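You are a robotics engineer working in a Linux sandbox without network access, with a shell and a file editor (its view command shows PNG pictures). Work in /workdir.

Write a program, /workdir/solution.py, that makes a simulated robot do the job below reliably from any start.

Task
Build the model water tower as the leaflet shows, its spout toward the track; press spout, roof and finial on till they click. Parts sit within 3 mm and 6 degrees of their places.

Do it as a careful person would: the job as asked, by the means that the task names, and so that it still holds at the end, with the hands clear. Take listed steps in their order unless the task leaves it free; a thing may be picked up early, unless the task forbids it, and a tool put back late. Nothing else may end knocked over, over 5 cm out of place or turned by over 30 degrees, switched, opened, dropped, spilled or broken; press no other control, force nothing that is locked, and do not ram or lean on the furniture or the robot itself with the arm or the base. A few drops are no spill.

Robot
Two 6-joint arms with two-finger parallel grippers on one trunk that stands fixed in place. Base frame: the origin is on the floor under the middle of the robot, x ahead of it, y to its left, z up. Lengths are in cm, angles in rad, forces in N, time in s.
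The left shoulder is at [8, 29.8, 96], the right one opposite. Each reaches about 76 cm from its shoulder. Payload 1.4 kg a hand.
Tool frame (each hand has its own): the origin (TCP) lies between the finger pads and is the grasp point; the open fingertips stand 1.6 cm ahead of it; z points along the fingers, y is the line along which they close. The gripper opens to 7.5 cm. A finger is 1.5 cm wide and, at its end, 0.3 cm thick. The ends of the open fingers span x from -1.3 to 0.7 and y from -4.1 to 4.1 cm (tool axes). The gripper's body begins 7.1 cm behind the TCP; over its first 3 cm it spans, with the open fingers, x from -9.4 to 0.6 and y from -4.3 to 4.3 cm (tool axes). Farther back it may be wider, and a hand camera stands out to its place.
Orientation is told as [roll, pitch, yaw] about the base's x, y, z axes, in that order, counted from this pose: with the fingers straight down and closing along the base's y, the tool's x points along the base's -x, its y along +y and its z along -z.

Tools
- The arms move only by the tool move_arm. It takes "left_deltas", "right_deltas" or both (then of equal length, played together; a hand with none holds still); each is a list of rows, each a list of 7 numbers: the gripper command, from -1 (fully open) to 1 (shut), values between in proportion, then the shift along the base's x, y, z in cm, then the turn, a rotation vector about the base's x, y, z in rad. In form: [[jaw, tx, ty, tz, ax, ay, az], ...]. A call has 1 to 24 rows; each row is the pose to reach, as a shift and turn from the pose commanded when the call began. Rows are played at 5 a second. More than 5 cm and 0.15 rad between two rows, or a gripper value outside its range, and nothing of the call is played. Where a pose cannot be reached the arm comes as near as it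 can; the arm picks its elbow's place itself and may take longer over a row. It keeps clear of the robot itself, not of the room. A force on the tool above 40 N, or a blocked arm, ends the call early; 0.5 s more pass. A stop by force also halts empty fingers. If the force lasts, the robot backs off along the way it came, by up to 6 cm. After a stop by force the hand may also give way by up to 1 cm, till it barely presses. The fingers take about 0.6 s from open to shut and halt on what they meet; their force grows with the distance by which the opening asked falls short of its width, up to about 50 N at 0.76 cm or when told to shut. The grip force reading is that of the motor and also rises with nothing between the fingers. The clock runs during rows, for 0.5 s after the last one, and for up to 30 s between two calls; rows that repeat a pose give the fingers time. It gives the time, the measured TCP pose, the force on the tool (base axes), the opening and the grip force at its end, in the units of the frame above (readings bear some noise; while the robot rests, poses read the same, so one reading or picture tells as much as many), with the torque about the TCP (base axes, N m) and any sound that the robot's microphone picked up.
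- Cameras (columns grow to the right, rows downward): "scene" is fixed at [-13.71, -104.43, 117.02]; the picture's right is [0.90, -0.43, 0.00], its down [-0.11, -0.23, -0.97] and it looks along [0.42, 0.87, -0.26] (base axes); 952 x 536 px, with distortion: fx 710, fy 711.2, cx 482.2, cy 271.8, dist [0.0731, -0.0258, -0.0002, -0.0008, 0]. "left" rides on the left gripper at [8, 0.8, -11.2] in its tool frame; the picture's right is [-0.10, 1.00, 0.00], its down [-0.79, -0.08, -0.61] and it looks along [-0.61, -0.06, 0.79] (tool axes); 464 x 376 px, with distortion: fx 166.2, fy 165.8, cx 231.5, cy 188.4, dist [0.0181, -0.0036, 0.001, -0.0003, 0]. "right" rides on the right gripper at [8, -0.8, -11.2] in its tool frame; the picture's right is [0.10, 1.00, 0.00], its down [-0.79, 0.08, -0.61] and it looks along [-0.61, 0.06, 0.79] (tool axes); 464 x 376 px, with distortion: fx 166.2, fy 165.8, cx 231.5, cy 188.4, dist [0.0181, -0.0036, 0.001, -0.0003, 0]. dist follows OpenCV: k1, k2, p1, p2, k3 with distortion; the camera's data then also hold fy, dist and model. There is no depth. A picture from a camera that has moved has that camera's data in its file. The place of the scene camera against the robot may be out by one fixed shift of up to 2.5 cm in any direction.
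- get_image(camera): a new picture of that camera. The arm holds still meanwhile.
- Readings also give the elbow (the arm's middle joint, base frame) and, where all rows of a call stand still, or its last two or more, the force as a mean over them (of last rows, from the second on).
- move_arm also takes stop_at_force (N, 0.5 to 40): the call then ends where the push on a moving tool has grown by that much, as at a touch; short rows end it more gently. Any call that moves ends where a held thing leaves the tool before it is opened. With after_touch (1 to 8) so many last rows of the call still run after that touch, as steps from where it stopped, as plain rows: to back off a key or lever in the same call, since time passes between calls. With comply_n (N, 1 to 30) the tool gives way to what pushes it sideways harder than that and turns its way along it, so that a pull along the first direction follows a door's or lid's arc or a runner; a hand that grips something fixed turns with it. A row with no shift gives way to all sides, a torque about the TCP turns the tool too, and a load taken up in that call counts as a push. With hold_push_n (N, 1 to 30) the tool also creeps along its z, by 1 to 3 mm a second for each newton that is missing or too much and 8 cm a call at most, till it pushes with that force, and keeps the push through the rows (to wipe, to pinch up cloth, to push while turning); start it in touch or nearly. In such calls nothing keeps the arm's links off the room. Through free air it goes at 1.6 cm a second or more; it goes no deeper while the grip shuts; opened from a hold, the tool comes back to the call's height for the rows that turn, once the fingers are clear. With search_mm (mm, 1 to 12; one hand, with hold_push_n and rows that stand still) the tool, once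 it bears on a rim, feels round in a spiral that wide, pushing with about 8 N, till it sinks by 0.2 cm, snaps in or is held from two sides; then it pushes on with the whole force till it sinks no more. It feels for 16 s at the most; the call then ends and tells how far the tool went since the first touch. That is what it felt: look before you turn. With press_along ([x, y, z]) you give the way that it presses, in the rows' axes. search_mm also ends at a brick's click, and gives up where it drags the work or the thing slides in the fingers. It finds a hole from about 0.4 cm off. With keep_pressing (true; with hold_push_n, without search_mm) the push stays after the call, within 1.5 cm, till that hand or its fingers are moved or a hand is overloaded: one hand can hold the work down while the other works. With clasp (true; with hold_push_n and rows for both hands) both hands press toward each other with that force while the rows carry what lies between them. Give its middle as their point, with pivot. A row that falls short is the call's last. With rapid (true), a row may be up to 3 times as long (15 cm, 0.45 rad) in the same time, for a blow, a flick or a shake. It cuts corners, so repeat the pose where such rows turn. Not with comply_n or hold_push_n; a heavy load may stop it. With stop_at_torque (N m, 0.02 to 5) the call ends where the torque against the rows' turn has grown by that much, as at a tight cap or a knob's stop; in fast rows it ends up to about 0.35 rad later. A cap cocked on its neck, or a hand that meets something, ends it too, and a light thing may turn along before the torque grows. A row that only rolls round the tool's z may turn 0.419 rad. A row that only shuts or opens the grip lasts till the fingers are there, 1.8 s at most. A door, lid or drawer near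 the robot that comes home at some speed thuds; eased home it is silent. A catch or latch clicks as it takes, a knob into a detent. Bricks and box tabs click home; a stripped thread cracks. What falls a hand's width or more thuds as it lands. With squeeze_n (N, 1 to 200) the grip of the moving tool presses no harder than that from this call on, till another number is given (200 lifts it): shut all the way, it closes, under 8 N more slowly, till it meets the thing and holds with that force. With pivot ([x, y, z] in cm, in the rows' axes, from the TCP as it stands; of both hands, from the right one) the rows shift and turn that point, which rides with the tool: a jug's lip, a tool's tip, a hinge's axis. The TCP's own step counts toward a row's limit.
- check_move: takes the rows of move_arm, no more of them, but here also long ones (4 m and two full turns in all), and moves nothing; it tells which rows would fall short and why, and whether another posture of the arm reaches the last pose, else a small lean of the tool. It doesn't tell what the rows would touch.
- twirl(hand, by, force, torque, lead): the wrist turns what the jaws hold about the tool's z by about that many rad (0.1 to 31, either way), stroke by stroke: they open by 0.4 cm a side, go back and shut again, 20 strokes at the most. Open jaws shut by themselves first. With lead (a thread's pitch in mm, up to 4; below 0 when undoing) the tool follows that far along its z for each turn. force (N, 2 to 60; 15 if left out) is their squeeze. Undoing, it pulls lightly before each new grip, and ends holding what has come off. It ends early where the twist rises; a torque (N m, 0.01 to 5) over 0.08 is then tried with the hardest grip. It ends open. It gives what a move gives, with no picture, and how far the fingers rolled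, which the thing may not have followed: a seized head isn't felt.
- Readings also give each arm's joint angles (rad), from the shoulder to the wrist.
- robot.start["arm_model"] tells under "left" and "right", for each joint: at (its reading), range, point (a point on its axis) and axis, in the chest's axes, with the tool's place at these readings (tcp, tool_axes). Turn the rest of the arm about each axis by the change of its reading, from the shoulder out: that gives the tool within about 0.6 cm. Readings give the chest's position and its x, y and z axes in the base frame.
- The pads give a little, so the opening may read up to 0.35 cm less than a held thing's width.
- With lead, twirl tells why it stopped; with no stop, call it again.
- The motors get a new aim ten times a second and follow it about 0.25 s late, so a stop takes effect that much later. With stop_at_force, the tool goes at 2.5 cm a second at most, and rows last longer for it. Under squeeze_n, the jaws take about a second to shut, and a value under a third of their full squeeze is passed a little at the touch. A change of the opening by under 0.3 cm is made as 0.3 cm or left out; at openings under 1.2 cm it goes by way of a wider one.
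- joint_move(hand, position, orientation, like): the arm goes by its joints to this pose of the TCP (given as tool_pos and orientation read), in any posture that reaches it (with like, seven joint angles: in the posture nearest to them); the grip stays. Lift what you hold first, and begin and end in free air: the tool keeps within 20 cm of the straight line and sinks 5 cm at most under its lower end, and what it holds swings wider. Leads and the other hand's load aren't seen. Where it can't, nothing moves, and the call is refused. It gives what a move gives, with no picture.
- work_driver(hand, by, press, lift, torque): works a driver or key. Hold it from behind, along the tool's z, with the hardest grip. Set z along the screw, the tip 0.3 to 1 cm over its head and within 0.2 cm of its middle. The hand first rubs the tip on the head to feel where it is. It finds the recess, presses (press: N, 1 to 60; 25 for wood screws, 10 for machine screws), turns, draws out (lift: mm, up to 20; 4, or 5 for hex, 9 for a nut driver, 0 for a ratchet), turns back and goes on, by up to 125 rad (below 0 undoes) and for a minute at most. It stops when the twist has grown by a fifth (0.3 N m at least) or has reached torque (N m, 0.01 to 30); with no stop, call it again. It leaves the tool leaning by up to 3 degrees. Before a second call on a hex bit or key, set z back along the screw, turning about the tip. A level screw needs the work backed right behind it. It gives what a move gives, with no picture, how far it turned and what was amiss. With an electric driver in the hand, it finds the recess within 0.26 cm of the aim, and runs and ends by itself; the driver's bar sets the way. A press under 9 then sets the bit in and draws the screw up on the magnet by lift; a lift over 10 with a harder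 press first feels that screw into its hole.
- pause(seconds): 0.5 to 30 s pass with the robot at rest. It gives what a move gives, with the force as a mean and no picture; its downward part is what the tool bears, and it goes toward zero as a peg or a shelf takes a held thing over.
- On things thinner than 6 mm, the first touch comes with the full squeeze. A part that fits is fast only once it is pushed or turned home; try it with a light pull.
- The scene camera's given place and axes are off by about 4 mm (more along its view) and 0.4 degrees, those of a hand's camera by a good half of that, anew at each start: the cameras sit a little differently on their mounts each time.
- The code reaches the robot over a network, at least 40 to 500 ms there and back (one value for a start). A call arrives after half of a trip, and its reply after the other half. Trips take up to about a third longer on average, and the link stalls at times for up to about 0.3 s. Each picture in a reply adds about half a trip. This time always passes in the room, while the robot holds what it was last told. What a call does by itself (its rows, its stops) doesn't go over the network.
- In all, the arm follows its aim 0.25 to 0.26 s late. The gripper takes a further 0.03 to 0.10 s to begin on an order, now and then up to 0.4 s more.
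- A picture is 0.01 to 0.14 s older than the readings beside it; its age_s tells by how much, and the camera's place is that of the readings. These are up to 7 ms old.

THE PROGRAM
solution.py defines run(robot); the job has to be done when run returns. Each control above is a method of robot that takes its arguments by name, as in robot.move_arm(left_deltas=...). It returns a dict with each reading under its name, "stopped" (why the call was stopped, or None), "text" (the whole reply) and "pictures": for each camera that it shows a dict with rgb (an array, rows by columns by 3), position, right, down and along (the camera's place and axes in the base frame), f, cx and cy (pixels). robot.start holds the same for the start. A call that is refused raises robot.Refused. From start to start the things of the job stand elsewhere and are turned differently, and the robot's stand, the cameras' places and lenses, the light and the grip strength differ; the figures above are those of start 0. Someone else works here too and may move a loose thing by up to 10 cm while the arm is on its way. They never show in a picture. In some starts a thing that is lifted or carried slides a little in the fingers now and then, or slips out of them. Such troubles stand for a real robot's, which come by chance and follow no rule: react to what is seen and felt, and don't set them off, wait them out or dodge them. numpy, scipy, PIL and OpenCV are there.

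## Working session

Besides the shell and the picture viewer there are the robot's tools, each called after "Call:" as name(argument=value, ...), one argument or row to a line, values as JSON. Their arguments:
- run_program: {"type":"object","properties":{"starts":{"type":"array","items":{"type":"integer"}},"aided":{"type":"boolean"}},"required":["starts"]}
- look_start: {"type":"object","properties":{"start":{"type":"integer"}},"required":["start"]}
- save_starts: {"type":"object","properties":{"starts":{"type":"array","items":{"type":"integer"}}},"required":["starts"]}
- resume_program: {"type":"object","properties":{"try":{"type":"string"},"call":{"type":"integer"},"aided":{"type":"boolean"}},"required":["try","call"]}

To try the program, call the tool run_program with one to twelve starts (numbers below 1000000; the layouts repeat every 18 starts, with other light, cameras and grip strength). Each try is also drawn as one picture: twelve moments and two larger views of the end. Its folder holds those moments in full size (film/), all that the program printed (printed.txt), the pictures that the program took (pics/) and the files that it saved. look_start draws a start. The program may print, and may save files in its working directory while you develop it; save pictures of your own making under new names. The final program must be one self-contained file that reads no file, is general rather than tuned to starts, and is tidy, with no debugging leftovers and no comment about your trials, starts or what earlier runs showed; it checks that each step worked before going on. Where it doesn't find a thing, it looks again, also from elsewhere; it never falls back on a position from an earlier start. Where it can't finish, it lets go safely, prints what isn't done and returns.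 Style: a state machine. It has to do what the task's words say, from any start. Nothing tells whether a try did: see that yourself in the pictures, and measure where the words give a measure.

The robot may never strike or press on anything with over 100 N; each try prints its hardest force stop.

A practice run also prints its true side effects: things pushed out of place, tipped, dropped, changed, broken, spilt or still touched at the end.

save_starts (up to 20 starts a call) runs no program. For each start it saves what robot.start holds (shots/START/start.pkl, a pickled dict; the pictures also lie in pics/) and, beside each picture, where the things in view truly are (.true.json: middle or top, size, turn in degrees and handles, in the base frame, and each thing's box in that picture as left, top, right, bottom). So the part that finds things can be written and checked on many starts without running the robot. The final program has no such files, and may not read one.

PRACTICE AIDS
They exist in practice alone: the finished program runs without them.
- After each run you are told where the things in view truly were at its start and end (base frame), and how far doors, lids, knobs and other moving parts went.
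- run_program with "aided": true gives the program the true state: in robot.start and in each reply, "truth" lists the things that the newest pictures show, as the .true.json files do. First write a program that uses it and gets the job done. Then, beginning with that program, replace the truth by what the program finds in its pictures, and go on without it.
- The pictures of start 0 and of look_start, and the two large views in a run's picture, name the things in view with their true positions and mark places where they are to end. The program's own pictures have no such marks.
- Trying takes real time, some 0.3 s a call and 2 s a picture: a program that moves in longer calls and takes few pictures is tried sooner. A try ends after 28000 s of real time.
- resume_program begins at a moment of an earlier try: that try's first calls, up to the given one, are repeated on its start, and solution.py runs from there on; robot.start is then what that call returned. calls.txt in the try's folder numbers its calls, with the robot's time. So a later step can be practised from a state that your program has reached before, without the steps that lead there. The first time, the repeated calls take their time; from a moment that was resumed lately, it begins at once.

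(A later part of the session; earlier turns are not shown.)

```bash
cd /workdir; cat src/i_hands.py
```

```text
from h_find import *

# ----------------------------------------------------------------------------
# The leaflet's steps
# ----------------------------------------------------------------------------


class Step:
    """One part goes onto others: its origin comes to lie at point (in their frames), turned as the footing is.

    mouth is how deep the joint is, lean the side from which the part comes, click whether it is pressed on.
    body is the one that sits there, once there is one.
    """

    def __init__(self, world, part, onto, point, mouth, lean=0.0, click=False):
        self.part, self.point, self.mouth, self.click = part, np.array(point, float), mouth, click
        self.footing, self.bases = world.footing, [body for body in world.bodies if body.part is onto]
        self.lean, self.body, self.clicked = lean, None, False

    @property
    def done(self):
        return bool(self.body) and (self.clicked or not self.click)

    @property
    def seat(self):
        return pose(self.footing.T[:3, :3], np.mean([apply(base.T, self.point) for base in self.bases], 0))

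    @property
    def entry(self):
        return self.footing.T[:3, :3] @ [0, self.lean, self.mouth + 1.7]

    def offset(self, body):
        """The nudge from the seat to the body, the part's symmetries apart."""
        off = min((gap(self.seat, body.pose @ twin) for twin in self.part.twins), key=lambda off: norm(off[3:]))
        return off * [1, 1, 1, 1, 1, not self.part.round]

    def sits(self, body):
        off, proud = self.offset(body), 0.15 * (self.click and not self.clicked)
        return norm(off[:2]) < 0.3 and -0.3 < off[2] < 0.25 + proud and norm(off[3:]) < 0.1 + proud


def leaflet_steps(world):
    return [Step(world, CASING, FOOTING, (0, 0, -0.8), 0.8),
            Step(world, BENT, FOOTING, (0, -2.1, -0.8), 0.8, lean=-1.2),
            Step(world, BENT, FOOTING, (0, 2.1, -0.8), 0.8, lean=1.2),
            Step(world, PLATFORM, BENT, (0, 0, 6.93), 0.62),
            Step(world, SPOUT, PLATFORM, (0, -3.9, 0.78), 0.87, click=True),
            Step(world, TANK, PLATFORM, (0, 0, 0.78), 0.72, lean=0.6),
            Step(world, ROOF, TANK, (0, 0, 4.26), 0.7, click=True),
            Step(world, FINIAL, ROOF, (0, 0, 3.04), 0.46, click=True),
            Step(world, LADDER, FOOTING, (0, 3.7, -0.8), 0.8, lean=2.0)]


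# ----------------------------------------------------------------------------
# Taking a part, setting it down, fitting it and pressing it home
# ----------------------------------------------------------------------------
JOINT_STIFFNESS = np.array([300, 355, 320, 15, 15, 12]) * 100.0  # N cm / rad
CLICK_FORCE = 32.0
OVERHANG = np.array([0, -2.5, 0])  # on the edge about which the platform tips under a load on the spout's peg


def backed(T, distance):
    return shifted(T, -distance * T[:3, 2])


def aims():
    """Where to aim a part beside its seat, try after try (cm, cm, rad of yaw): a widening spiral."""
    yield from (np.zeros(3), np.zeros(3))
    for i in range(1, 15):
        yield np.r_[0.055 * math.sqrt(i) * np.array([math.cos(2.4 * i), math.sin(2.4 * i)]), 0.015 * (i % 3 - 1)]


class Hands(Finder):
    def glide(self, arm, command, fastest):
        start = arm.sent
        self.send(arm, eased(lambda s: between(start, command, s), fastest) + [command])

    def settle(self, arm, command):
        """Comes down to the command from a little above and from one side,
        which takes up the joints' play always the same way."""
        start, above = arm.sent, shifted(command, 0.25 * Z)
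        aside = arm.kin.forward(arm.kin.inverse(above) + [0.007, 0, 0, 0, 0, 0])
        rows = [shifted(start, (above[2, 3] - start[2, 3]) * s * Z) for s in (0.5, 1) if start[2, 3] < above[2, 3] - 0.4]
        rows += eased(lambda s: between(rows[-1] if rows else start, aside, s), 0.8)
        self.send(arm, rows + [aside, above, shifted(command, 0.1 * Z), command, command])

    def unload(self, arm):
        self.glide(arm, shifted(arm.sent, max(arm.read[2, 3] - arm.sent[2, 3], 0) * Z), 0.5)

    def watch(self, arm, bodies, point, tools):
        """Brings the other arm's camera to where it sees the bodies near point from another side,
        clear of this arm's tool poses to come."""
        other = self.other(arm)
        room = Room(self, other)
        for q in (arm.joints(T, -1) for T in tools):
            room.add_arm(arm, q, min(arm.width + 1.5, OPEN))
        eye = (tools[0] @ arm.mount)[:3, 3]
        blockers = [(hand_shape(round(arm.width, 1), True), tools[0])]
        T = self.viewpoint(room, bodies, point, [point - eye], (0.3, 0.55, 0.85), blockers)
        if T is None:
            self.park(other)
        else:
            self.travel(other, T, OPEN)

    def look_both(self, arm, bodies):
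        views = [self.look(viewer, bodies) for viewer in (self.other(arm), arm)]
        for body in bodies:
            if absent(views, body):
                raise Outdated("the %s has slid" % body.name) if body.holder else Missing(body)
        return views

    def keep_to(self, hold, tool):
        off = gap(hold.tool, tool)
        if norm(off[:3]) > 0.7 or norm(off[3:]) > 0.15:
            raise Outdated("the plan for the %s hand is out of date" % hold.arm.name)

    def reach(self, body, hold, opening):
        """Brings the open fingers to the hold, steering by the hand's pictures."""
        arm = hold.arm

        def goal():
            return body.pose @ hold.twin @ hold.grip

        def check():
            if absent([self.look(arm, [body])], body):
                raise Missing(body)
            self.keep_to(hold, goal())

        self.travel(arm, backed(goal(), STAND_OFF), opening)
        check()
        self.straight(arm, backed(goal(), 1.5))
        check()
        for _ in range(3):
            self.glide(arm, nudged(arm.sent, gap(arm.tool, goal())), 0.6)
            check()
            print("  grasp error", gap(arm.tool, goal()))  #DBG
            if norm(gap(arm.tool, goal())[:3]) < 0.12:
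                break

    def pinch(self, body, hold):
        arm = hold.arm
        self.set_jaws(arm, 0, squeeze_n=15)
        self.set_jaws(arm, 0, squeeze_n=200)
        print("  shut", arm.width, hold.width, arm.force)  #DBG
        if not -0.4 < arm.width - hold.width < 0.2 or arm.width < 0.05:
            self.withdraw(arm, max(hold.opening, arm.width + 0.6))
            self.loosen(body, body.leeway)
            raise Trouble("the fingers did not shut on the %s as they should" % body.name)

    def withdraw(self, arm, opening):
        self.set_jaws(arm, opening)
        self.glide(arm, backed(arm.sent, STAND_OFF), 0.7)

    def take(self, body, hold):
        arm = hold.arm
        self.reach(body, hold, hold.opening)
        held = inv(arm.tool) @ body.pose
        closing = (hold.twin @ hold.grip)[:3, 1]
        centred = pose(turn_onto(held[:3, :3] @ closing, Y)) @ held
        centred[1, 3] -= apply(centred @ hold.twin, hold.grip[:3, 3])[1]
        self.pinch(body, hold)
        self.put(body, centred, spread([0.12, 0.05, 0.12], [0.02, 0.04, 0.02]), arm)
        self.glide(arm, shifted(arm.sent, hold.spot.entry), 0.5)
        return self.look(arm, [body])

    def release(self, body, opening):
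        arm = body.holder
        self.unload(arm)
        self.let_go(body)
        self.loosen(body, spread(0.08, 0.03))
        self.withdraw(arm, opening)

    def set_down(self, body, hold):
        arm = hold.arm

        def tool(height):
            return shifted(hold.spot.T, height * Z) @ hold.twin @ inv(body.T)

        self.travel(arm, tool(2.5))
        self.look(arm, [body])
        self.keep_to(hold, tool(0))
        self.straight(arm, tool(0.6))
        self.look(arm, [body])
        self.settle(arm, nudged(arm.sent, gap(arm.tool, tool(0.25))))
        self.glide(arm, nudged(arm.sent, gap(arm.tool, tool(-0.3))), 0.15)
        print("  lowered", gap(arm.sent, arm.read)[:3], arm.force, gap(tool(0), arm.tool))  #DBG
        self.release(body, hold.opening)

    def push(self, arm, point, most):
        """Bears straight down at point, harder and harder, till a click is heard; then eases off.
        Each joint is commanded as far beyond its place as it gives under that force."""
        start, snaps = arm.read, self.snaps

        def command(force):
            q = arm.kin.inverse(shifted(start, min(arm.read[2, 3] - start[2, 3], 0) * Z))
            points, axes, _ = arm.chain(q)
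            return arm.kin.forward(q - force * np.cross(axes, point - points)[:, 2] / JOINT_STIFFNESS)

        for force in np.arange(4, most + 1, 4):
            self.glide(arm, command(force), 0.4)
            drift = gap(start, arm.read)
            print("     push", force, arm.force, drift)  #DBG
            if self.snaps > snaps or arm.force[2] > most or norm(drift[:2]) > 0.6 or drift[2] < -1.8:
                break
        self.glide(arm, command(0), 0.5)

    def peck(self, arm, step, free):
        """Lowers the held part, which has so much free way to the joint's mouth; tells whether it went in."""
        hover, level = arm.sent, arm.read[2, 3]
        for over in (0.15, 0.4, 0.7):
            self.glide(arm, shifted(hover, -(free + over) * Z), 0.5)
            sunk = level - free - arm.read[2, 3]
            print("     over", over, "sunk %.2f" % sunk, arm.force)  #DBG
            if sunk > 0.3:
                self.glide(arm, shifted(hover, -(free + step.mouth + 0.3) * Z), 0.4)
                sunk = level - free - arm.read[2, 3]
                print("     home sunk %.2f" % sunk, arm.force)  #DBG
                return sunk > step.mouth - 0.25 - 0.1 * step.click
        return False

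    def peck_lightly(self, arm, step, free):
        """The same over the platform's overhang, which gives way unfelt: there the pictures tell of a touch."""
        body, platform, hover = arm.load, step.bases[0], arm.sent
        tipping = carry(platform.centre - apply(platform.T, OVERHANG)) @ np.r_[0, 0, 0, platform.T[:3, 0]]
        level = platform.T
        for over in np.arange(0.05, step.mouth + 0.2, 0.12):
            self.glide(arm, shifted(hover, -(free + over) * Z), 0.2)
            self.loosen(platform, 0.06 ** 2 * np.outer(tipping, tipping))
            self.look_both(arm, [platform, body])
            tipped, sunk = gap(level, platform.T)[3:] @ tipping[3:], step.mouth - step.offset(body)[2]
            print("     over %.2f sunk %.2f tipped %.3f" % (over, sunk, tipped), arm.force)  #DBG
            if tipped > 0.05 or sunk > step.mouth - 0.25:
                break
        self.loosen(platform, (0.01 + tipped ** 2) * np.outer(tipping, tipping))
        self.tie(platform, None, level, spread(0.1, [0.01, 0.01, 0.03]))
        return sunk > 0.3

    def fit(self, body, hold, step):
        """Brings the held body over its seat, puts it in and lets go of it."""
        arm, both = hold.arm, step.bases + [body]

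        def tool(shift, aim=np.zeros(3)):
            return nudged(step.seat, np.r_[shift + np.r_[aim[:2], 0], 0, 0, aim[2]]) @ hold.twin @ inv(body.T)

        def above(height, aim=np.zeros(3)):
            return tool((step.mouth + height) * Z, aim)

        self.travel(arm, tool(step.entry))
        self.watch(arm, both, step.seat[:3, 3] + step.mouth * Z, [above(0.3), backed(tool(0 * Z), STAND_OFF)])
        self.look_both(arm, both)
        self.keep_to(hold, tool(0 * Z))
        self.straight(arm, above(0.9))
        self.look_both(arm, both)
        self.settle(arm, nudged(arm.sent, gap(arm.tool, above(0.45))))
        self.look_both(arm, both)
        hover, last = nudged(arm.sent, gap(arm.tool, above(0.25))), np.zeros(3)
        for aim in aims():
            hover = nudged(hover, gap(above(0.25, last), above(0.25, aim)))
            for _ in range(5):
                self.settle(arm, hover)
                self.look_both(arm, both)
                self.keep_to(hold, tool(0 * Z))
                lack = gap(arm.tool, above(0.25, aim))
                hover, last = nudged(hover, 0.6 * lack), aim
                print("  hover", aim, step.offset(body))  #DBG
                if norm(step.offset(body)[:2] - aim[:2]) < 0.08:
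                    break
            peck = self.peck_lightly if step.part is SPOUT else self.peck
            went_in = peck(arm, step, step.offset(body)[2] - step.mouth)
            self.loosen(body, spread(0.02, 0.006))
            self.loosen(self.footing, SLID / 100)
            if went_in:
                break
        else:
            self.straight(arm, above(1.5))
            raise Trouble("the %s does not go in" % body.name)
        if step.click and step.part is not SPOUT and arm.tool[2, 2] < -0.85:
            self.push(arm, body.centre, CLICK_FORCE)
        self.release(body, hold.opening)

    def press(self, body, hold):
        """Presses a fitted body home."""
        arm, straddle = hold.arm, body.part is SPOUT
        opening = hold.width if straddle else hold.opening
        self.reach(body, hold, opening)
        if straddle:
            self.glide(arm, shifted(arm.sent, -0.5 * Z), 0.2)
            self.push(arm, apply(body.T, [0, 1.4, 2.3]), CLICK_FORCE + 4)
        else:
            self.pinch(body, hold)
            self.push(arm, body.centre, CLICK_FORCE)
        self.withdraw(arm, opening)
        self.loosen(body, spread([0.03, 0.03, 0.12], 0.03))
```

```bash
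cd /workdir; cat src/k_job.py; cat dev/dbg.py dev/build.py
```

```text
from i_hands import *
from enum import Enum

# ----------------------------------------------------------------------------
# The state machine
# ----------------------------------------------------------------------------
State = Enum("State", "SURVEY CHOOSE INSPECT PLAN TAKE SET_DOWN FIT PRESS CHECK RECOVER FINISH")
MOST_TROUBLES = 14
MOST_PRESSES = 4


class Builder(Hands):
    """Each state has a method of its name that does its work and gives the next state."""

    def __init__(self, robot):
        super().__init__(robot)
        self.steps = leaflet_steps(self)
        self.step = self.body = self.holds = self.trouble = None
        self.failed, self.troubles, self.presses, self.surveys = [], 0, 0, 0
        self.lost = set(self.bodies)

    def build(self, state=State.SURVEY):
        while state:
            self.entering(state)  #DBG
            try:
                state = getattr(self, "on_" + state.name.lower())()
            except Trouble as trouble:
                print("%s: %s" % (state.name.lower(), trouble))
                self.trouble, self.troubles = trouble, self.troubles + (0.5 if isinstance(trouble, Outdated) else 1)
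                state = State.RECOVER if self.troubles <= MOST_TROUBLES else State.FINISH

    def on_survey(self):
        """Looks the whole table over and finds what is not where it was believed to be."""
        views = []
        if not self.surveys:
            for arm in self.arms:
                views.append(self.photograph(arm))
                self.measure_fingers(views[-1])
        self.surveys += 1
        views += self.overview(self.surveys > 1)
        for body in self.bodies[:4]:
            self.review(body, views, ((22, -48), (85, 52)))
        for view in views:
            with self.recalling(view):
                for body in self.known(self.bodies[3:]):
                    self.measure(view, body, may_move=False)
        if self.lost & set(self.bodies[:3]):
            raise Trouble("the footing and both racks must be found first")
        right, left = self.trestle_rack.T[1, 3], self.tank_rack.T[1, 3]
        self.wall = left + 31
        for body in sorted(self.bodies[4:], key=lambda body: -body.shape.radius * (body.part is not CASING or 0.7)):
            homes = [self.trestle_rack.T @ home for home in HOMES.get(body.part, [])]
            homes = [T for T in homes if all(norm((other.pose - T)[:3, 3]) > 1 for other in self.known())]
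            if body.T is None and homes:
                self.plug(body, self.trestle_rack, homes[0], spread(0.1, 0.02))
            self.review(body, views, ((20, right - 18), (68, left + 22)))
        if self.lost - {self.leaflet} and self.surveys == 1:
            return State.SURVEY
        return State.CHOOSE

    def review(self, body, views, area):
        """Checks that the body is where it was; if not, looks for it, and takes what is plugged into it along."""
        if body.holder:
            return
        if body not in self.lost:
            fits = []
            for view in sorted(views, key=lambda view: norm(view.T[:3, 3] - body.centre))[:4]:
                with self.recalling(view):
                    fits.append(self.measure(view, body, may_move=not body.base))
            if any(fit.good for fit in fits) or max(fit.count for fit in fits) < 15:
                return
        before, riders = self.snapshot(), [(rider, inv(body.T) @ rider.T) for rider in self.stack(body)[1:]]
        for rider, _ in riders:
            rider.T = None
        if self.locate(body, views, area):
            self.lost.discard(body)
            for rider, T in riders:
                self.plug(rider, rider.base, body.T @ T, spread(0.05, 0.01))
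        elif riders or any(step.body is body for step in self.steps):
            self.restore(before)
        else:
            body.T, body.base = None, None
            self.lost.add(body)

    def on_choose(self):
        """Picks the first step that is not done, and the body for it."""
        for step in self.steps:
            if step.body and not step.body.base:
                step.body, step.clicked = None, False
        step = next((step for step in self.steps if not step.done), None)
        if step is None:
            return State.FINISH
        if step is not self.step:
            self.step, self.failed, self.presses = step, [], 0
        held = next((arm.load for arm in self.arms if arm.load), None)
        spare = [body for body in self.bodies if body.part is step.part and all(body is not s.body for s in self.steps)]
        self.body = held or step.body or min(spare, key=lambda body: body.T is None)
        if self.body.T is None:
            raise Missing(self.body)
        return State.PLAN if held else State.PRESS if step.body else State.INSPECT

    def on_inspect(self):
        """Takes a close look at the body and its neighbours."""
        body, views = self.body, []
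        for _ in range(2):
            views.append(self.close_view([body], body.centre, views))
        reach = 2 + body.shape.radius
        if not self.locate(body, views, (body.centre[:2] - reach, body.centre[:2] + reach)):
            raise Missing(body)
        self.lost.discard(body)
        if self.step.sits(body):
            self.step.body, body.base = body, self.step.bases[0]
            return State.CHOOSE
        if not body.base:
            self.rest(body)
        for other in self.known([body] + self.bodies[:4]):
            for view in views if norm(other.centre - body.centre) < 12 and not other.base else []:
                with self.recalling(view):
                    self.measure(view, other)
        if body.part is CASING:
            self.tell_ends(body, views)
        return State.PLAN

    def tell_ends(self, casing, views):
        """Looks at the casing from more sides till it is clear which end is its foot."""
        evidence = sum(self.siding(view, casing) for view in views)
        rises = (0.3, 0.5) if abs(casing.T[2, 2]) > 0.7 else (1.0, 1.3)
        while abs(evidence) < 1 and len(views) < 6:
            views.append(self.close_view([casing], casing.centre, views[-2:], rises, [casing]))
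            evidence += self.siding(views[-1], casing)
        print("      upright", evidence, casing.T[:3, 2])  #DBG
        if evidence + 0.4 * casing.T[2, 2] < 0:
            self.reframe(casing, pose(rot(np.pi * X), casing.shape.high[2] * Z))

    def on_plan(self):
        body, step = self.body, self.step
        plan = Plan(self, body, self.failed, grips_of(body.part))
        self.holds = plan.to_seat(step.seat, step.entry) if body.part is step.part else None
        self.seated_next = bool(self.holds) and len(self.holds) == 2
        if self.holds is None:
            self.holds = plan.to_station()
            self.troubles += 1
        if self.holds is None or self.troubles > MOST_TROUBLES:
            raise Trouble("there is no way to move the %s" % body.name)
        print("   plan", [(h.arm.name, h.tool[:3, 3].round(1), h.tool[:3, 2].round(2), h.width, h.opening) for h in self.holds], getattr(plan, "cost", None))  #DBG
        return State.TAKE if not body.holder else State.FIT if self.seated_next else State.SET_DOWN

    def attempt(self, action, hold, *more):
        """Does the action with the hold, which is shunned from then on if it goes wrong."""
        try:
            return action(self.body, hold, *more)
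        except Trouble as trouble:
            if type(trouble) is Trouble:
                self.failed.append(hold)
            raise

    def on_take(self):
        self.attempt(self.take, self.holds[0])
        return State.PLAN

    def on_set_down(self):
        self.attempt(self.set_down, self.holds[1])
        return State.CHOOSE

    def on_fit(self):
        snaps = self.snaps
        self.attempt(self.fit, self.holds[1], self.step)
        self.step.body, self.body.base, self.step.clicked = self.body, self.step.bases[0], self.snaps > snaps
        return State.CHECK

    def on_press(self):
        holds = Plan(self, self.body, self.failed, press_grips(self.body.part)).in_place()
        if holds is None or self.presses == MOST_PRESSES:
            print("the %s was not heard to click" % self.body.name)
            self.step.clicked = True
            return State.CHOOSE
        snaps = self.snaps
        self.holds = holds
        print("   plan", [(h.arm.name, h.tool[:3, 3].round(1), h.tool[:3, 2].round(2), h.width, h.opening) for h in self.holds[:1]])  #DBG
        try:
            self.attempt(self.press, holds[0])
        finally:
            self.step.clicked = self.snaps > snaps
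        self.presses += 1
        self.failed.append(holds[0])
        return State.CHECK

    def on_check(self):
        """Looks whether the body sits in its seat; if it does not, it counts as loose again."""
        step, body, arm = self.step, self.body, self.holds[0].arm
        both = step.bases + [body]
        views = [self.look(viewer, both) for viewer in (self.other(arm), arm)]
        print("  check", step.offset(body))  #DBG
        while not (seen(views, body) and step.sits(body)) and len(views) < 5:
            self.loosen(body, ROCKED)
            views.append(self.close_view(both, body.centre, views[-2:], (0.3, 0.55, 0.85), both))
            print("  check", step.offset(body))  #DBG
        if not seen(views, body):
            body.base = None
            raise Missing(body)
        if not step.sits(body):
            body.base = None
            raise Trouble("the %s does not sit in its place" % body.name)
        self.tie(body, body.base, nudged(body.T, -step.offset(body)), spread([0.05, 0.05, 0.12], 0.03))
        return State.CHOOSE

    def on_recover(self):
        """Gets the hands out of whatever they are near."""
        if isinstance(self.trouble, Missing):
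            self.lost.add(self.trouble.body)
        for arm in self.arms:
            arm.sent = arm.read
            if Room(self, arm, [arm.load]).clearance(arm.q, arm.width, self.load_of(arm)) < 0.8:
                if arm.load:
                    self.glide(arm, shifted(arm.sent, 1.5 * Z), 0.5)
                else:
                    self.withdraw(arm, arm.width + 0.6)
        return State.SURVEY if self.lost - {self.leaflet} else State.CHOOSE

    def on_finish(self):
        """Sets down what a hand still holds, takes both hands clear, and tells what is not done."""
        for arm in self.arms:
            try:
                if arm.load:
                    holds = Plan(self, arm.load, [], grips_of(arm.load.part)).to_station()
                    if holds:
                        self.set_down(arm.load, holds[1])
                self.park(arm)
            except Trouble as trouble:
                print("finish: %s" % trouble)
        undone = [step.part.name for step in self.steps if not step.done]
        print("not done: " + ", ".join(undone) if undone else "the water tower is built")


def run(robot):
    Builder(robot).build()
# ---- development only: logging, overlays, checkpoints
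import pickle, os, time, sys, traceback
np.set_printoptions(precision=3, suppress=True, linewidth=200)
TRUE={'water tower footing':'footing','trestle parts rack':'trestle rack','tank parts rack':'tank rack','frost casing':'frost casing','trestle bent':'bent','tank platform':'platform','water tank':'tank','tank roof':'roof','roof finial':'finial','water spout':'spout','tower ladder':'ladder','water tower leaflet':'leaflet'}
class Rec:
    def __init__(s,r): s._r=r; s.start=r.start; s.n=0; s.truth={}
    def __getstate__(s): return dict(n=s.n,truth=s.truth)
    def __getattr__(s,name):
        if name.startswith('_'): raise AttributeError(name)
        f=getattr(s._r,name)
        def g(**kw):
            r=f(**kw); s.n+=1
            for line in r.get('text','').split('\n'):
                if 'heard' in line.lower() or (r.get('stopped') and ':' not in line[:25]): print('   #%d TEXT'%s.n,line)
            for t in r.get('truth') or []:
                k=TRUE.get(t['name'],t['name']); old=s.truth.get(k); c=np.array(t['centre'])
                held=any(a.load and a.load.name==k for a in s.world.arms)
                if old is not None and k!='bent' and not held and not old[1] and norm(c-old[0])>.45: print('   #%d TRUE MOVE'%s.n,k,old[0],c,t['yaw'],t['tilt'])
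                s.truth[k]=(c,held,t['yaw'],t['tilt'])
            return r
        return g
def overlay(view,fits,bodies,px=300):
    pts=np.vstack([apply(b.pose,b.shape.vertices) for b in bodies[-1:]]); uv=view.project(pts)
    m=(uv.max(0)+uv.min(0))/2; h=int(min(150,(uv.max(0)-uv.min(0)).max()*.6+22)); sc=px/(2*h)
    M=np.array([[-sc,0,px/2+sc*m[0]],[0,-sc,px/2+sc*m[1]]])
    im=cv2.warpAffine(view.rgb.astype(np.uint8),M,(px,px),flags=cv2.INTER_CUBIC); raw=im.copy()
    for b,f in fits.items():
        if not hasattr(f,'edges'): continue
        for uv,t in zip(view.project(apply(f.T,f.edges.local))@M[:,:2].T+M[:,2],f.trust): cv2.circle(im,tuple(int(v) for v in np.rint(uv*16)),14,(0,255,0) if t>0.5 else (255,255,0) if t>.2 else (255,0,255),-1,cv2.LINE_AA,4)
    return im,raw
_look,_photo=World.look,World.photograph
def look(self,arm,focus=()):
    v=_look(self,arm,focus); n=arm.robot.n; v.T=arm.camera
    print('   #%d look %s'%(n,arm.name[0]),' '.join('%s[%s%.2f/%.0f%s]'%(b.name[-6:] if b.part.pinches else b.name[:3],'' if f.good else '!',f.match,f.count,' s%.0f'%f.surprise if getattr(f,'surprise',0)>9 else '') for b,f in v.fits.items() if f.count))
    if focus:
        im,raw=overlay(v,v.fits,list(focus)); cv2.putText(im,'%d%s'%(n,arm.name[0]),(4,18),0,0.6,(255,255,0),2)
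        os.makedirs('o',exist_ok=True); cv2.imwrite('o/%04d.jpg'%n,np.hstack([im,raw])[...,::-1],[1,90])
    return v
World.look=look
PARTS={p.name:p for p in list(globals().values()) if isinstance(p,Part)}
G=globals()
class Pk(pickle.Pickler):
    def persistent_id(s,o):
        if isinstance(o,Part): return ('p',o.name)
        if isinstance(o,Shape):
            for p in PARTS.values():
                if p.shape is o: return ('s',p.name)
        if isinstance(o,type) and G.get(o.__name__) is o and o.__module__==Part.__module__: return ('c',o.__name__)
        if isinstance(o,Plan): return ('n',None)
class Up(pickle.Unpickler):
    def persistent_load(s,i): return None if i[0]=='n' else G[i[1]] if i[0]=='c' else PARTS[i[1]] if i[0]=='p' else PARTS[i[1]].shape
def entering(self,state):
    rec=self.arms[0].robot
    print('== %d %s %s  cpu %.0f'%(rec.n,state.name,self.body.name if self.body else '',time.process_time()))
    if state.name in ('PLAN','CHOOSE') and self.body and self.body.T is not None and self.body.name in rec.truth and not self.body.holder and self.body.name!='bent':
        t=rec.truth[self.body.name]; print('      truth',t[0],t[2:],'est',self.body.centre,'%.0f %.0f'%(np.degrees(yaw_of(self.body.T)),np.degrees(angle(self.body.T[:3,2],Z))))
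    if state.name in ('SURVEY','CHOOSE','PLAN','FIT','CHECK','RECOVER'):
        tr=self.trouble; self.trouble=None if state.name!='RECOVER' or isinstance(tr,Missing) else tr
        with open('ck%04d.pkl'%rec.n,'wb') as f: Pk(f).dump((self,state.name if state.name!='RECOVER' else 'SURVEY'))
        self.trouble=tr
    sys.stdout.flush()
Builder.entering=entering
def _hold_state(s): return {k:v for k,v in s.__dict__.items()}
def _spot_state(s): return dict(T=s.T,entry=s.entry)
Spot.__getstate__=_spot_state
_print=print
def print(*a,**k):
    with open('log.txt','a') as f: _print(*a,file=f,**k)
    if a and isinstance(a[0],str) and not a[0].startswith((' ','==')): _print('#%d'%REC[0].n,*a,**k)
REC=[]
def run(robot):
    if RESUME:
        w,state=Up(open(RESUME,'rb')).load(); rec=w.arms[0].robot; rec._r=robot; rec.start=robot.start; state=State[state]
    else:
        rec=Rec(robot); w=Builder(rec); state=State.SURVEY
    rec.world=w; REC.append(rec)
    if STOP:
        old=Builder.entering
        def ent(self,state):
            old(self,state)
            if state.name=='CHOOSE' and sum(s.done for s in self.steps)>=STOP: raise KeyboardInterrupt
        Builder.entering=ent
    try: w.build(state)
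    except KeyboardInterrupt: print('stopped for the test')
"""python dev/build.py [final | RUN@CALL] [stop=N] : writes solution.py"""
import sys,glob,re
args=sys.argv[1:]; final='final' in args
imports,body=set(),[]
for f in sorted(glob.glob('/workdir/src/[a-z]_*.py')):
    out=[]
    for line in open(f).read().split('\n'):
        if re.match(r'from [a-z]_\w+ import \*',line): continue
        if re.match(r'(import|from) \w',line): imports.add(line); continue
        if line.endswith('#DBG') and final: continue
        out.append(line)
    body.append('\n'.join(out).strip('\n'))
std=sorted((i for i in imports if not re.search('cv2|numpy|scipy',i)),key=lambda i:(i.startswith('from'),i)); third=sorted(imports-set(std),key=lambda i:(i.startswith('from'),i))
text=open('/workdir/src/head.txt').read()+'\n'.join(std)+'\n\n'+'\n'.join(third)+'\n\n'+'\n\n\n'.join(body)+'\n'
if not final:
    res=next((a for a in args if '@' in a),None); stop=next((int(a[5:]) for a in args if a.startswith('stop=')),0)
    if res: r,c=res.split('@'); res=glob.glob('/workdir/runs/%s*'%r)[0]+'/ck%04d.pkl'%int(c)
    text+='\nRESUME=%r\nSTOP=%r\n'%(res,stop)+open('/workdir/dev/dbg.py').read()
open(next((a[4:] for a in args if a.startswith('out=')),'/workdir/solution.py'),'w').write(text)
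```

```bash
cd /workdir; grep -nE "^==|TRUE MOVE|TEXT|^[a-z]" runs/020_start7/log.txt | cut -c1-170 | sed -n 1,220p
```

```text
1:== 0 SURVEY   cpu 1
17:== 20 CHOOSE   cpu 74
18:== 20 INSPECT frost casing  cpu 74
32:== 41 PLAN frost casing  cpu 77
35:== 41 TAKE frost casing  cpu 78
42:== 53 PLAN frost casing  cpu 78
44:== 53 FIT frost casing  cpu 78
181:== 197 CHECK frost casing  cpu 84
185:== 199 CHOOSE frost casing  cpu 84
187:== 199 INSPECT bent  cpu 84
191:== 205 PLAN bent  cpu 85
193:== 205 TAKE bent  cpu 85
200:== 216 PLAN bent  cpu 86
202:== 216 FIT bent  cpu 86
215:== 237 CHECK bent  cpu 87
219:== 239 CHOOSE bent  cpu 87
220:== 239 INSPECT bent  cpu 87
224:== 245 PLAN bent  cpu 89
226:== 245 TAKE bent  cpu 90
235:== 257 PLAN bent  cpu 90
237:== 257 FIT bent  cpu 90
253:== 282 CHECK bent  cpu 92
257:== 284 CHOOSE bent  cpu 92
258:== 284 INSPECT platform  cpu 92
263:inspect: the platform is not where it was
264:== 292 RECOVER platform  cpu 93
265:== 292 SURVEY platform  cpu 93
269:== 310 CHOOSE platform  cpu 98
271:== 310 INSPECT platform  cpu 98
278:== 315 PLAN platform  cpu 101
281:== 315 TAKE platform  cpu 102
288:== 326 PLAN platform  cpu 102
290:== 326 FIT platform  cpu 102
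335:fit: the plan for the left hand is out of date
336:== 377 RECOVER platform  cpu 106
337:== 378 CHOOSE platform  cpu 106
338:== 378 PLAN platform  cpu 106
340:== 378 FIT platform  cpu 106
341:fit: the left arm fell short
342:== 379 RECOVER platform  cpu 106
343:== 380 CHOOSE platform  cpu 106
344:== 380 PLAN platform  cpu 106
346:== 380 FIT platform  cpu 106
382:fit: the plan for the left hand is out of date
383:== 420 RECOVER platform  cpu 110
384:== 421 CHOOSE platform  cpu 110
385:== 421 PLAN platform  cpu 110
387:== 421 SET_DOWN platform  cpu 114
388:set_down: the left arm fell short
389:== 424 RECOVER platform  cpu 114
390:== 425 CHOOSE platform  cpu 114
391:== 425 PLAN platform  cpu 114
393:== 425 SET_DOWN platform  cpu 117
397:== 437 CHOOSE platform  cpu 117
399:== 437 INSPECT platform  cpu 117
406:== 444 PLAN platform  cpu 120
409:== 444 TAKE platform  cpu 120
416:== 456 PLAN platform  cpu 121
418:== 456 FIT platform  cpu 121
421:fit: the bent is not where it was
422:== 462 RECOVER platform  cpu 122
423:== 462 SURVEY platform  cpu 122
427:== 482 CHOOSE platform  cpu 128
428:== 482 PLAN platform  cpu 128
430:== 482 SET_DOWN platform  cpu 128
434:== 491 CHOOSE platform  cpu 128
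436:== 491 INSPECT bent  cpu 128
443:== 497 PLAN bent  cpu 131
445:== 497 TAKE bent  cpu 132
452:== 508 PLAN bent  cpu 132
454:== 508 SET_DOWN bent  cpu 132
458:== 519 CHOOSE bent  cpu 133
459:== 519 INSPECT bent  cpu 133
466:== 526 PLAN bent  cpu 136
468:== 526 TAKE bent  cpu 136
479:== 541 PLAN bent  cpu 136
481:== 541 FIT bent  cpu 136
498:== 565 CHECK bent  cpu 138
502:== 567 CHOOSE bent  cpu 138
503:== 567 INSPECT platform  cpu 138
510:== 574 PLAN platform  cpu 141
513:== 574 TAKE platform  cpu 141
522:== 588 PLAN platform  cpu 141
524:== 588 FIT platform  cpu 141
538:== 610 CHECK platform  cpu 143
542:== 612 CHOOSE platform  cpu 143
544:== 612 INSPECT spout  cpu 143
551:== 618 PLAN spout  cpu 146
554:== 618 TAKE spout  cpu 158
558:take: the spout is not where it was
559:== 624 RECOVER spout  cpu 158
560:== 626 SURVEY spout  cpu 158
564:== 643 CHOOSE spout  cpu 164
566:== 643 INSPECT spout  cpu 164
573:== 648 PLAN spout  cpu 166
576:== 648 TAKE spout  cpu 180
580:take: the spout is not where it was
581:== 654 RECOVER spout  cpu 181
582:== 656 SURVEY spout  cpu 181
586:== 674 CHOOSE spout  cpu 187
588:== 674 INSPECT spout  cpu 187
595:== 679 PLAN spout  cpu 189
598:== 679 TAKE spout  cpu 203
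605:== 689 PLAN spout  cpu 203
607:== 689 SET_DOWN spout  cpu 204
611:== 698 CHOOSE spout  cpu 204
613:== 698 INSPECT spout  cpu 204
620:== 703 PLAN spout  cpu 206
623:== 703 TAKE spout  cpu 206
634:== 719 PLAN spout  cpu 207
636:== 719 FIT spout  cpu 207
661:== 753 CHECK spout  cpu 209
665:== 755 CHOOSE spout  cpu 209
667:== 755 PRESS spout  cpu 209
681:   #771 TEXT left joints allow a turn about the tool's z of: [1.571, -2.618]
682:   #771 TEXT stopped in row 3 (left hand): the force on the tool passed its limit at 42 N (the readings are from after the stop); the commanded pose is now the measur
683:press: the left arm was stopped: stopped in row 3 (left hand): the force on the tool passed its limit at 42 N (the readings are from after the stop); the commanded po
684:== 771 RECOVER spout  cpu 209
685:   #772 TRUE MOVE spout [30.5 -1.2 82.7] [31.  -1.1 82.8] -67.0 0
686:   #773 TRUE MOVE platform [35.2  0.8 81. ] [36.   1.1 81.1] -66.0 0
687:   #773 TRUE MOVE spout [31.  -1.1 82.8] [31.7 -0.8 82.8] -67.0 0
688:== 773 CHOOSE spout  cpu 209
690:== 773 PRESS spout  cpu 209
693:press: the spout is not where it was
694:== 776 RECOVER spout  cpu 209
695:== 776 SURVEY spout  cpu 209
698:== 794 CHOOSE spout  cpu 213
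700:== 794 PRESS spout  cpu 213
703:press: the spout is not where it was
704:== 797 RECOVER spout  cpu 213
705:== 797 SURVEY spout  cpu 213
710:== 814 CHOOSE spout  cpu 224
712:== 814 INSPECT spout  cpu 224
719:== 820 PLAN spout  cpu 227
722:== 820 TAKE spout  cpu 228
728:take: the spout is not where it was
729:== 829 RECOVER spout  cpu 229
730:== 831 SURVEY spout  cpu 229
734:== 849 CHOOSE spout  cpu 240
735:choose: the spout is not where it was
736:== 849 RECOVER spout  cpu 240
737:== 849 SURVEY spout  cpu 240
740:== 867 CHOOSE spout  cpu 250
741:choose: the spout is not where it was
742:== 867 RECOVER spout  cpu 250
743:== 867 SURVEY spout  cpu 250
746:== 885 CHOOSE spout  cpu 257
748:== 885 INSPECT spout  cpu 257
754:inspect: the spout is not where it was
755:== 890 FINISH spout  cpu 259
756:not done: spout, tank, roof, finial, ladder
```

```bash
cd /workdir; sed -n 32,184p runs/020_start7/log.txt | grep -v "look" | cut -c1-150
```

```text
== 41 PLAN frost casing  cpu 77
      truth [ 37.9 -24.   76.1] (-62.0, 0) est [ 38.009 -23.601  76.111] 29 0
   plan [('right', array([ 38. , -23.7,  79. ]), array([-0.05,  0.09, -0.99]), np.float64(2.0), np.float64(3.7)), ('right', array([36.2,  1.6, 79.5]),
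== 41 TAKE frost casing  cpu 78
  grasp error [-0.012  0.039 -0.052  0.003  0.003  0.   ]
  shut 1.9 2.0 [-0.5 -1.1  0.1]
== 53 PLAN frost casing  cpu 78
   plan [('right', array([ 38. , -23.7,  81.3]), array([-0.05,  0.1 , -0.99]), np.float64(1.9), None), ('right', array([36.2,  1.6, 79.4]), array([ 0.
== 53 FIT frost casing  cpu 78
  hover [0. 0. 0.] [-0.107 -0.157  1.018 -0.002  0.002 -0.   ]
  hover [0. 0. 0.] [ 0.172  0.047  1.005  0.009 -0.047  0.012]
  hover [0. 0. 0.] [ 0.129 -0.008  1.02  -0.002 -0.007 -0.022]
  hover [0. 0. 0.] [-0.044 -0.083  0.915 -0.002  0.004 -0.012]
  hover [0. 0. 0.] [ 0.062  0.091  1.158  0.002  0.002 -0.01 ]
     over 0.15 sunk -0.02 [1.2 2.5 5.8]
     over 0.4 sunk 0.05 [3.5 2.9 8.7]
     over 0.7 sunk 0.10 [ 0.7  1.  11.3]
  hover [0. 0. 0.] [-0.078 -0.091  1.015 -0.006  0.007 -0.006]
  hover [0. 0. 0.] [ 0.044 -0.038  1.051 -0.004  0.004 -0.002]
     over 0.15 sunk 0.06 [-0.6 -0.7  2.7]
     over 0.4 sunk 0.14 [-1.8 -1.1  5.1]
     over 0.7 sunk 0.28 [ 0.  -0.4  5.8]
  hover [-0.041  0.037  0.   ] [-0.021 -0.08   0.95  -0.004  0.005 -0.01 ]
  hover [-0.041  0.037  0.   ] [-0.068  0.108  1.116  0.005  0.004 -0.008]
     over 0.15 sunk -0.03 [0.5 0.6 3.1]
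     over 0.4 sunk 0.05 [3.9 2.9 8.8]
     over 0.7 sunk 0.10 [ 1.6  2.  11.5]
  hover [ 0.007 -0.077  0.015] [-0.021  0.003  1.061  0.001  0.002  0.014]
  hover [ 0.007 -0.077  0.015] [0.035 0.004 1.06  0.001 0.002 0.017]
  hover [ 0.007 -0.077  0.015] [-0.023 -0.113  0.99   0.007  0.002  0.012]
     over 0.15 sunk 0.01 [0.2 0.7 1.1]
     over 0.4 sunk 0.08 [-0.1 -0.5  4.6]
     over 0.7 sunk 0.15 [ 0.9  2.  10.8]
  hover [ 0.058  0.076 -0.015] [-0.043  0.147  1.01   0.009  0.006 -0.014]
  hover [ 0.058  0.076 -0.015] [ 0.044  0.128  1.195 -0.     0.001 -0.02 ]
     over 0.15 sunk -0.02 [4.2 3.7 6.5]
     over 0.4 sunk 0.03 [2.3 2.8 9.2]
     over 0.7 sunk 0.09 [-0.3 -0.6 12.7]
  hover [-0.108 -0.019  0.   ] [-0.08  -0.115  0.947 -0.008 -0.009  0.028]
  hover [-0.108 -0.019  0.   ] [-0.133 -0.114  0.982 -0.012 -0.01   0.017]
  hover [-0.108 -0.019  0.   ] [-0.103  0.026  1.119 -0.005 -0.004  0.002]
     over 0.15 sunk -0.03 [-2.9 -1.4  2.4]
     over 0.4 sunk 0.04 [2.7 3.4 8.4]
     over 0.7 sunk 0.09 [ 0.7  1.6 11.9]
  hover [ 0.104 -0.066  0.015] [ 0.224 -0.041  1.07   0.006  0.002  0.002]
  hover [ 0.104 -0.066  0.015] [ 0.098 -0.115  1.021  0.009  0.002  0.005]
     over 0.15 sunk 0.01 [0.  1.1 2.6]
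     over 0.4 sunk 0.11 [-2.2 -0.6  4.6]
     over 0.7 sunk 0.16 [-2.4 -2.1  8.3]
  hover [-0.035  0.13  -0.015] [-0.03   0.268  1.091  0.013 -0.    -0.025]
  hover [-0.035  0.13  -0.015] [-0.17   0.148  1.06   0.007  0.008 -0.023]
  hover [-0.035  0.13  -0.015] [-0.039  0.23   1.116  0.002  0.001 -0.023]
  hover [-0.035  0.13  -0.015] [-0.011  0.165  1.091  0.004 -0.    -0.018]
     over 0.15 sunk -0.05 [4.1 3.6 7. ]
     over 0.4 sunk -0.01 [2.7 2.8 8.8]
     over 0.7 sunk 0.06 [-0.7 -0.4 10.9]
  hover [-0.067 -0.129  0.   ] [-0.108 -0.281  0.948 -0.002 -0.001 -0.001]
  hover [-0.067 -0.129  0.   ] [ 0.003 -0.152  1.111 -0.001 -0.004  0.004]
     over 0.15 sunk 0.03 [-0.7  0.7  2.8]
     over 0.4 sunk 0.07 [1.4 2.3 6.9]
     over 0.7 sunk 0.16 [ 3.1  2.5 11.5]
  hover [0.146 0.053 0.015] [ 0.351  0.126  1.031  0.001 -0.008  0.018]
  hover [0.146 0.053 0.015] [ 0.161  0.015  1.002  0.001 -0.     0.015]
     over 0.15 sunk -0.11 [0.2 0.1 2.7]
     over 0.4 sunk -0.05 [2.2 3.3 8.4]
     over 0.7 sunk 0.00 [-0.4  1.4 11.1]
  hover [-0.153  0.063 -0.015] [-0.328  0.101  0.841 -0.     0.005 -0.007]
  hover [-0.153  0.063 -0.015] [-0.254  0.097  1.117  0.001  0.004 -0.014]
  hover [-0.153  0.063 -0.015] [-0.243  0.116  1.08   0.002  0.005 -0.017]
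  hover [-0.153  0.063 -0.015] [-0.282  0.129  1.03  -0.006  0.035  0.019]
  hover [-0.153  0.063 -0.015] [ 0.035 -0.013  1.039 -0.008 -0.013 -0.036]
     over 0.15 sunk 0.05 [ 0.  -0.6  1.6]
     over 0.4 sunk 0.27 [ 0.2 -1.4  1.8]
     over 0.7 sunk 0.67 [-0.3 -0.3  1.7]
     home sunk 0.82 [3.3 2.4 6.3]
== 197 CHECK frost casing  cpu 84
  check [ 0.015 -0.039  0.038  0.002 -0.004 -0.042]
```

```bash
cd /workdir; sed -n 257,345p runs/020_start7/log.txt | cut -c1-170
```

```text
== 284 CHOOSE bent  cpu 92
== 284 INSPECT platform  cpu 92
   #287 look r foo[0.95/16] tre[0.71/235]
   #292 look r tre[0.74/150 s10] foo[0.69/117]
      believed -93 platform [ 33.838 -19.651  76.566] [ 0.994  0.107 -0.029] 0.13/118! 0.22/98!
      NOT found -93 platform [ 33.838 -19.651  76.566] [ 0.994  0.107 -0.029] 0.13/118! 0.22/98!
inspect: the platform is not where it was
== 292 RECOVER platform  cpu 93
== 292 SURVEY platform  cpu 93
      believed -60 platform [ 33.843 -19.626  76.557] [ 0.994  0.108 -0.028] 0.21/93! 0.17/55! 0.11/23!
      found 96 platform [27.467 30.981 73.975] [-0.294  0.009  0.956] 0.68/141 0.56/78
      found 96 platform [27.396 31.039 73.977] [-0.297  0.009  0.955] 0.69/139 0.56/78
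== 310 CHOOSE platform  cpu 98
      truth [27.4 30.4 74.1] (-81.0, 17) est [27.413 31.034 73.979] -81 17
== 310 INSPECT platform  cpu 98
   #312 look l tan[0.67/122] foo[0.75/29]
   #315 look l tan[0.71/70]
      believed 203 platform [27.393 30.964 74.13 ] [-0.291 -0.003  0.957] 0.68/145 0.69/137
      found 206 platform [27.434 30.881 74.151] [-0.292 -0.007  0.956] 0.68/146 0.69/137
      found 203 platform [27.393 30.964 74.13 ] [-0.291 -0.003  0.957] 0.68/145 0.69/137
      rest platform [-0.039 -0.001  0.331 -0.007  0.297 -0.   ] 388.3472983707625
== 315 PLAN platform  cpu 101
      truth [27.4 30.4 74.1] (-81.0, 17) est [27.434 30.881 74.151] -80 17
   plan [('left', array([28.1, 31.3, 75.9]), array([-0.03, -0.25, -0.97]), np.float64(1.0), np.float64(2.7)), ('left', array([36.4,  2.2, 82.6]), array([-0.24, -0.33, -0.
== 315 TAKE platform  cpu 102
   #318 look l tan[0.65/95] foo[0.96/95] atform[0.75/124]
   #320 look l tan[0.69/85] foo[0.96/76] atform[0.74/130 s12]
   #322 look l tan[0.72/76] foo[0.96/67] atform[0.79/125 s16]
  grasp error [ 0.018 -0.033 -0.056  0.003  0.003 -0.003]
  shut 0.86 1.0 [-1.5 -0.1  2. ]
   #326 look l tan[0.69/79] foo[0.95/96] atform[0.73/123 s12]
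== 326 PLAN platform  cpu 102
   plan [('left', array([28.1, 31.3, 78.3]), array([-0.02, -0.26, -0.96]), np.float64(0.86), None), ('left', array([36.4,  2.4, 82.7]), array([-0.2 , -0.35, -0.91]), np.f
== 326 FIT platform  cpu 102
   #331 look r foo[0.81/151] bent[0.47/80] bent[0.58/89 s22] atform[0.68/103]
   #332 look l foo[0.77/138 s14] tre[0.63/70] atform[0.78/123]
   #334 look r foo[0.82/158] bent[0.52/75] bent[0.67/68] atform[0.58/107]
   #335 look l foo[0.75/155] tre[0.61/69] atform[0.81/123]
   #337 look r foo[0.77/158] bent[!0.42/70] bent[0.53/79] atform[0.55/109]
   #338 look l foo[0.80/154] tre[0.62/69] atform[0.84/122]
   #340 look r foo[0.76/158] bent[0.43/69] bent[0.52/81] atform[0.58/109]
   #341 look l foo[0.78/149] tre[0.68/73] atform[0.84/122]
  hover [0. 0. 0.] [-0.14  -0.54   1.258 -0.031  0.011 -0.003]
   #343 look r foo[0.77/158] bent[0.44/68] bent[0.70/50] atform[0.57/108]
   #344 look l foo[0.78/155] tre[0.62/69] atform[0.85/122]
  hover [0. 0. 0.] [-0.086 -0.238  1.195 -0.015  0.003 -0.001]
   #346 look r foo[0.78/158] bent[0.44/68] bent[0.64/56] atform[0.58/108]
   #347 look l foo[0.79/153] tre[0.63/68] atform[0.85/122]
  hover [0. 0. 0.] [-0.089 -0.268  1.164 -0.013  0.004 -0.004]
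   #349 look r foo[0.77/158] bent[0.45/67] bent[0.51/81] atform[0.58/109]
   #350 look l foo[0.79/154] tre[0.63/67] atform[0.83/122]
  hover [0. 0. 0.] [-0.007 -0.223  1.146 -0.012  0.001 -0.   ]
   #352 look r foo[0.77/158] bent[0.45/67] bent[0.52/79] atform[0.58/110 s12]
   #353 look l foo[0.79/154] tre[0.62/66] atform[0.82/122]
  hover [0. 0. 0.] [ 0.013 -0.229  1.122 -0.011 -0.008 -0.001]
     over 0.15 sunk -0.43 [-1.4  1.5 12.3]
     over 0.4 sunk -0.36 [-2.6  0.6 13.7]
     over 0.7 sunk -0.35 [-2.3  1.8 16. ]
   #358 look r foo[0.76/158] bent[0.43/66] bent[0.50/83 s17] atform[0.58/109]
   #359 look l foo[0.77/155] tre[0.61/65] atform[0.80/122]
  hover [0. 0. 0.] [ 0.19  -0.174  1.041 -0.01  -0.064  0.002]
   #361 look r foo[0.77/156] bent[0.46/66] bent[0.50/81] atform[0.58/108]
   #362 look l foo[0.78/148] tre[0.63/61] atform[0.83/123]
  hover [0. 0. 0.] [ 0.033 -0.262  1.156 -0.021 -0.022  0.002]
   #364 look r foo[0.78/156] bent[0.47/68] bent[0.52/79] atform[0.57/108]
   #365 look l foo[0.79/143] tre[0.65/61] atform[0.85/123]
  hover [0. 0. 0.] [-0.153 -0.333  1.197 -0.025 -0.004  0.001]
   #367 look r foo[0.77/156] bent[0.47/68] bent[0.52/79] atform[0.57/109]
   #368 look l foo[0.78/143] tre[0.64/57] atform[0.84/123]
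  hover [0. 0. 0.] [-0.038 -0.281  1.185 -0.016  0.003 -0.005]
   #370 look r foo[0.76/156] bent[0.45/68] bent[0.53/77] atform[0.57/108]
   #371 look l foo[0.78/144] tre[0.63/59] atform[0.83/123]
  hover [0. 0. 0.] [-0.097 -0.323  1.139 -0.022 -0.003  0.002]
     over 0.15 sunk -0.41 [-1.8  1.3 18.6]
     over 0.4 sunk -0.38 [-2.4  1.  18.7]
     over 0.7 sunk -0.29 [-2.   1.  19.8]
   #376 look r foo[0.77/156] bent[0.49/66] bent[0.46/82 s13] atform[0.57/106]
   #377 look l foo[0.79/148] tre[0.60/53] atform[0.84/123]
fit: the plan for the left hand is out of date
== 377 RECOVER platform  cpu 106
== 378 CHOOSE platform  cpu 106
== 378 PLAN platform  cpu 106
   plan [('left', array([36.8,  3. , 83.8]), array([-0.25, -0.3 , -0.92]), np.float64(0.88), None), ('left', array([36.6,  2.4, 82.7]), array([-0.34, -0.3 , -0.89]), np.f
== 378 FIT platform  cpu 106
fit: the left arm fell short
== 379 RECOVER platform  cpu 106
== 380 CHOOSE platform  cpu 106
== 380 PLAN platform  cpu 106
   plan [('left', array([36.9,  3.8, 84.7]), array([-0.32, -0.21, -0.92]), np.float64(0.86), None), ('left', array([36.6,  2.4, 82.7]), array([-0.34, -0.3 , -0.89]), np.f
```

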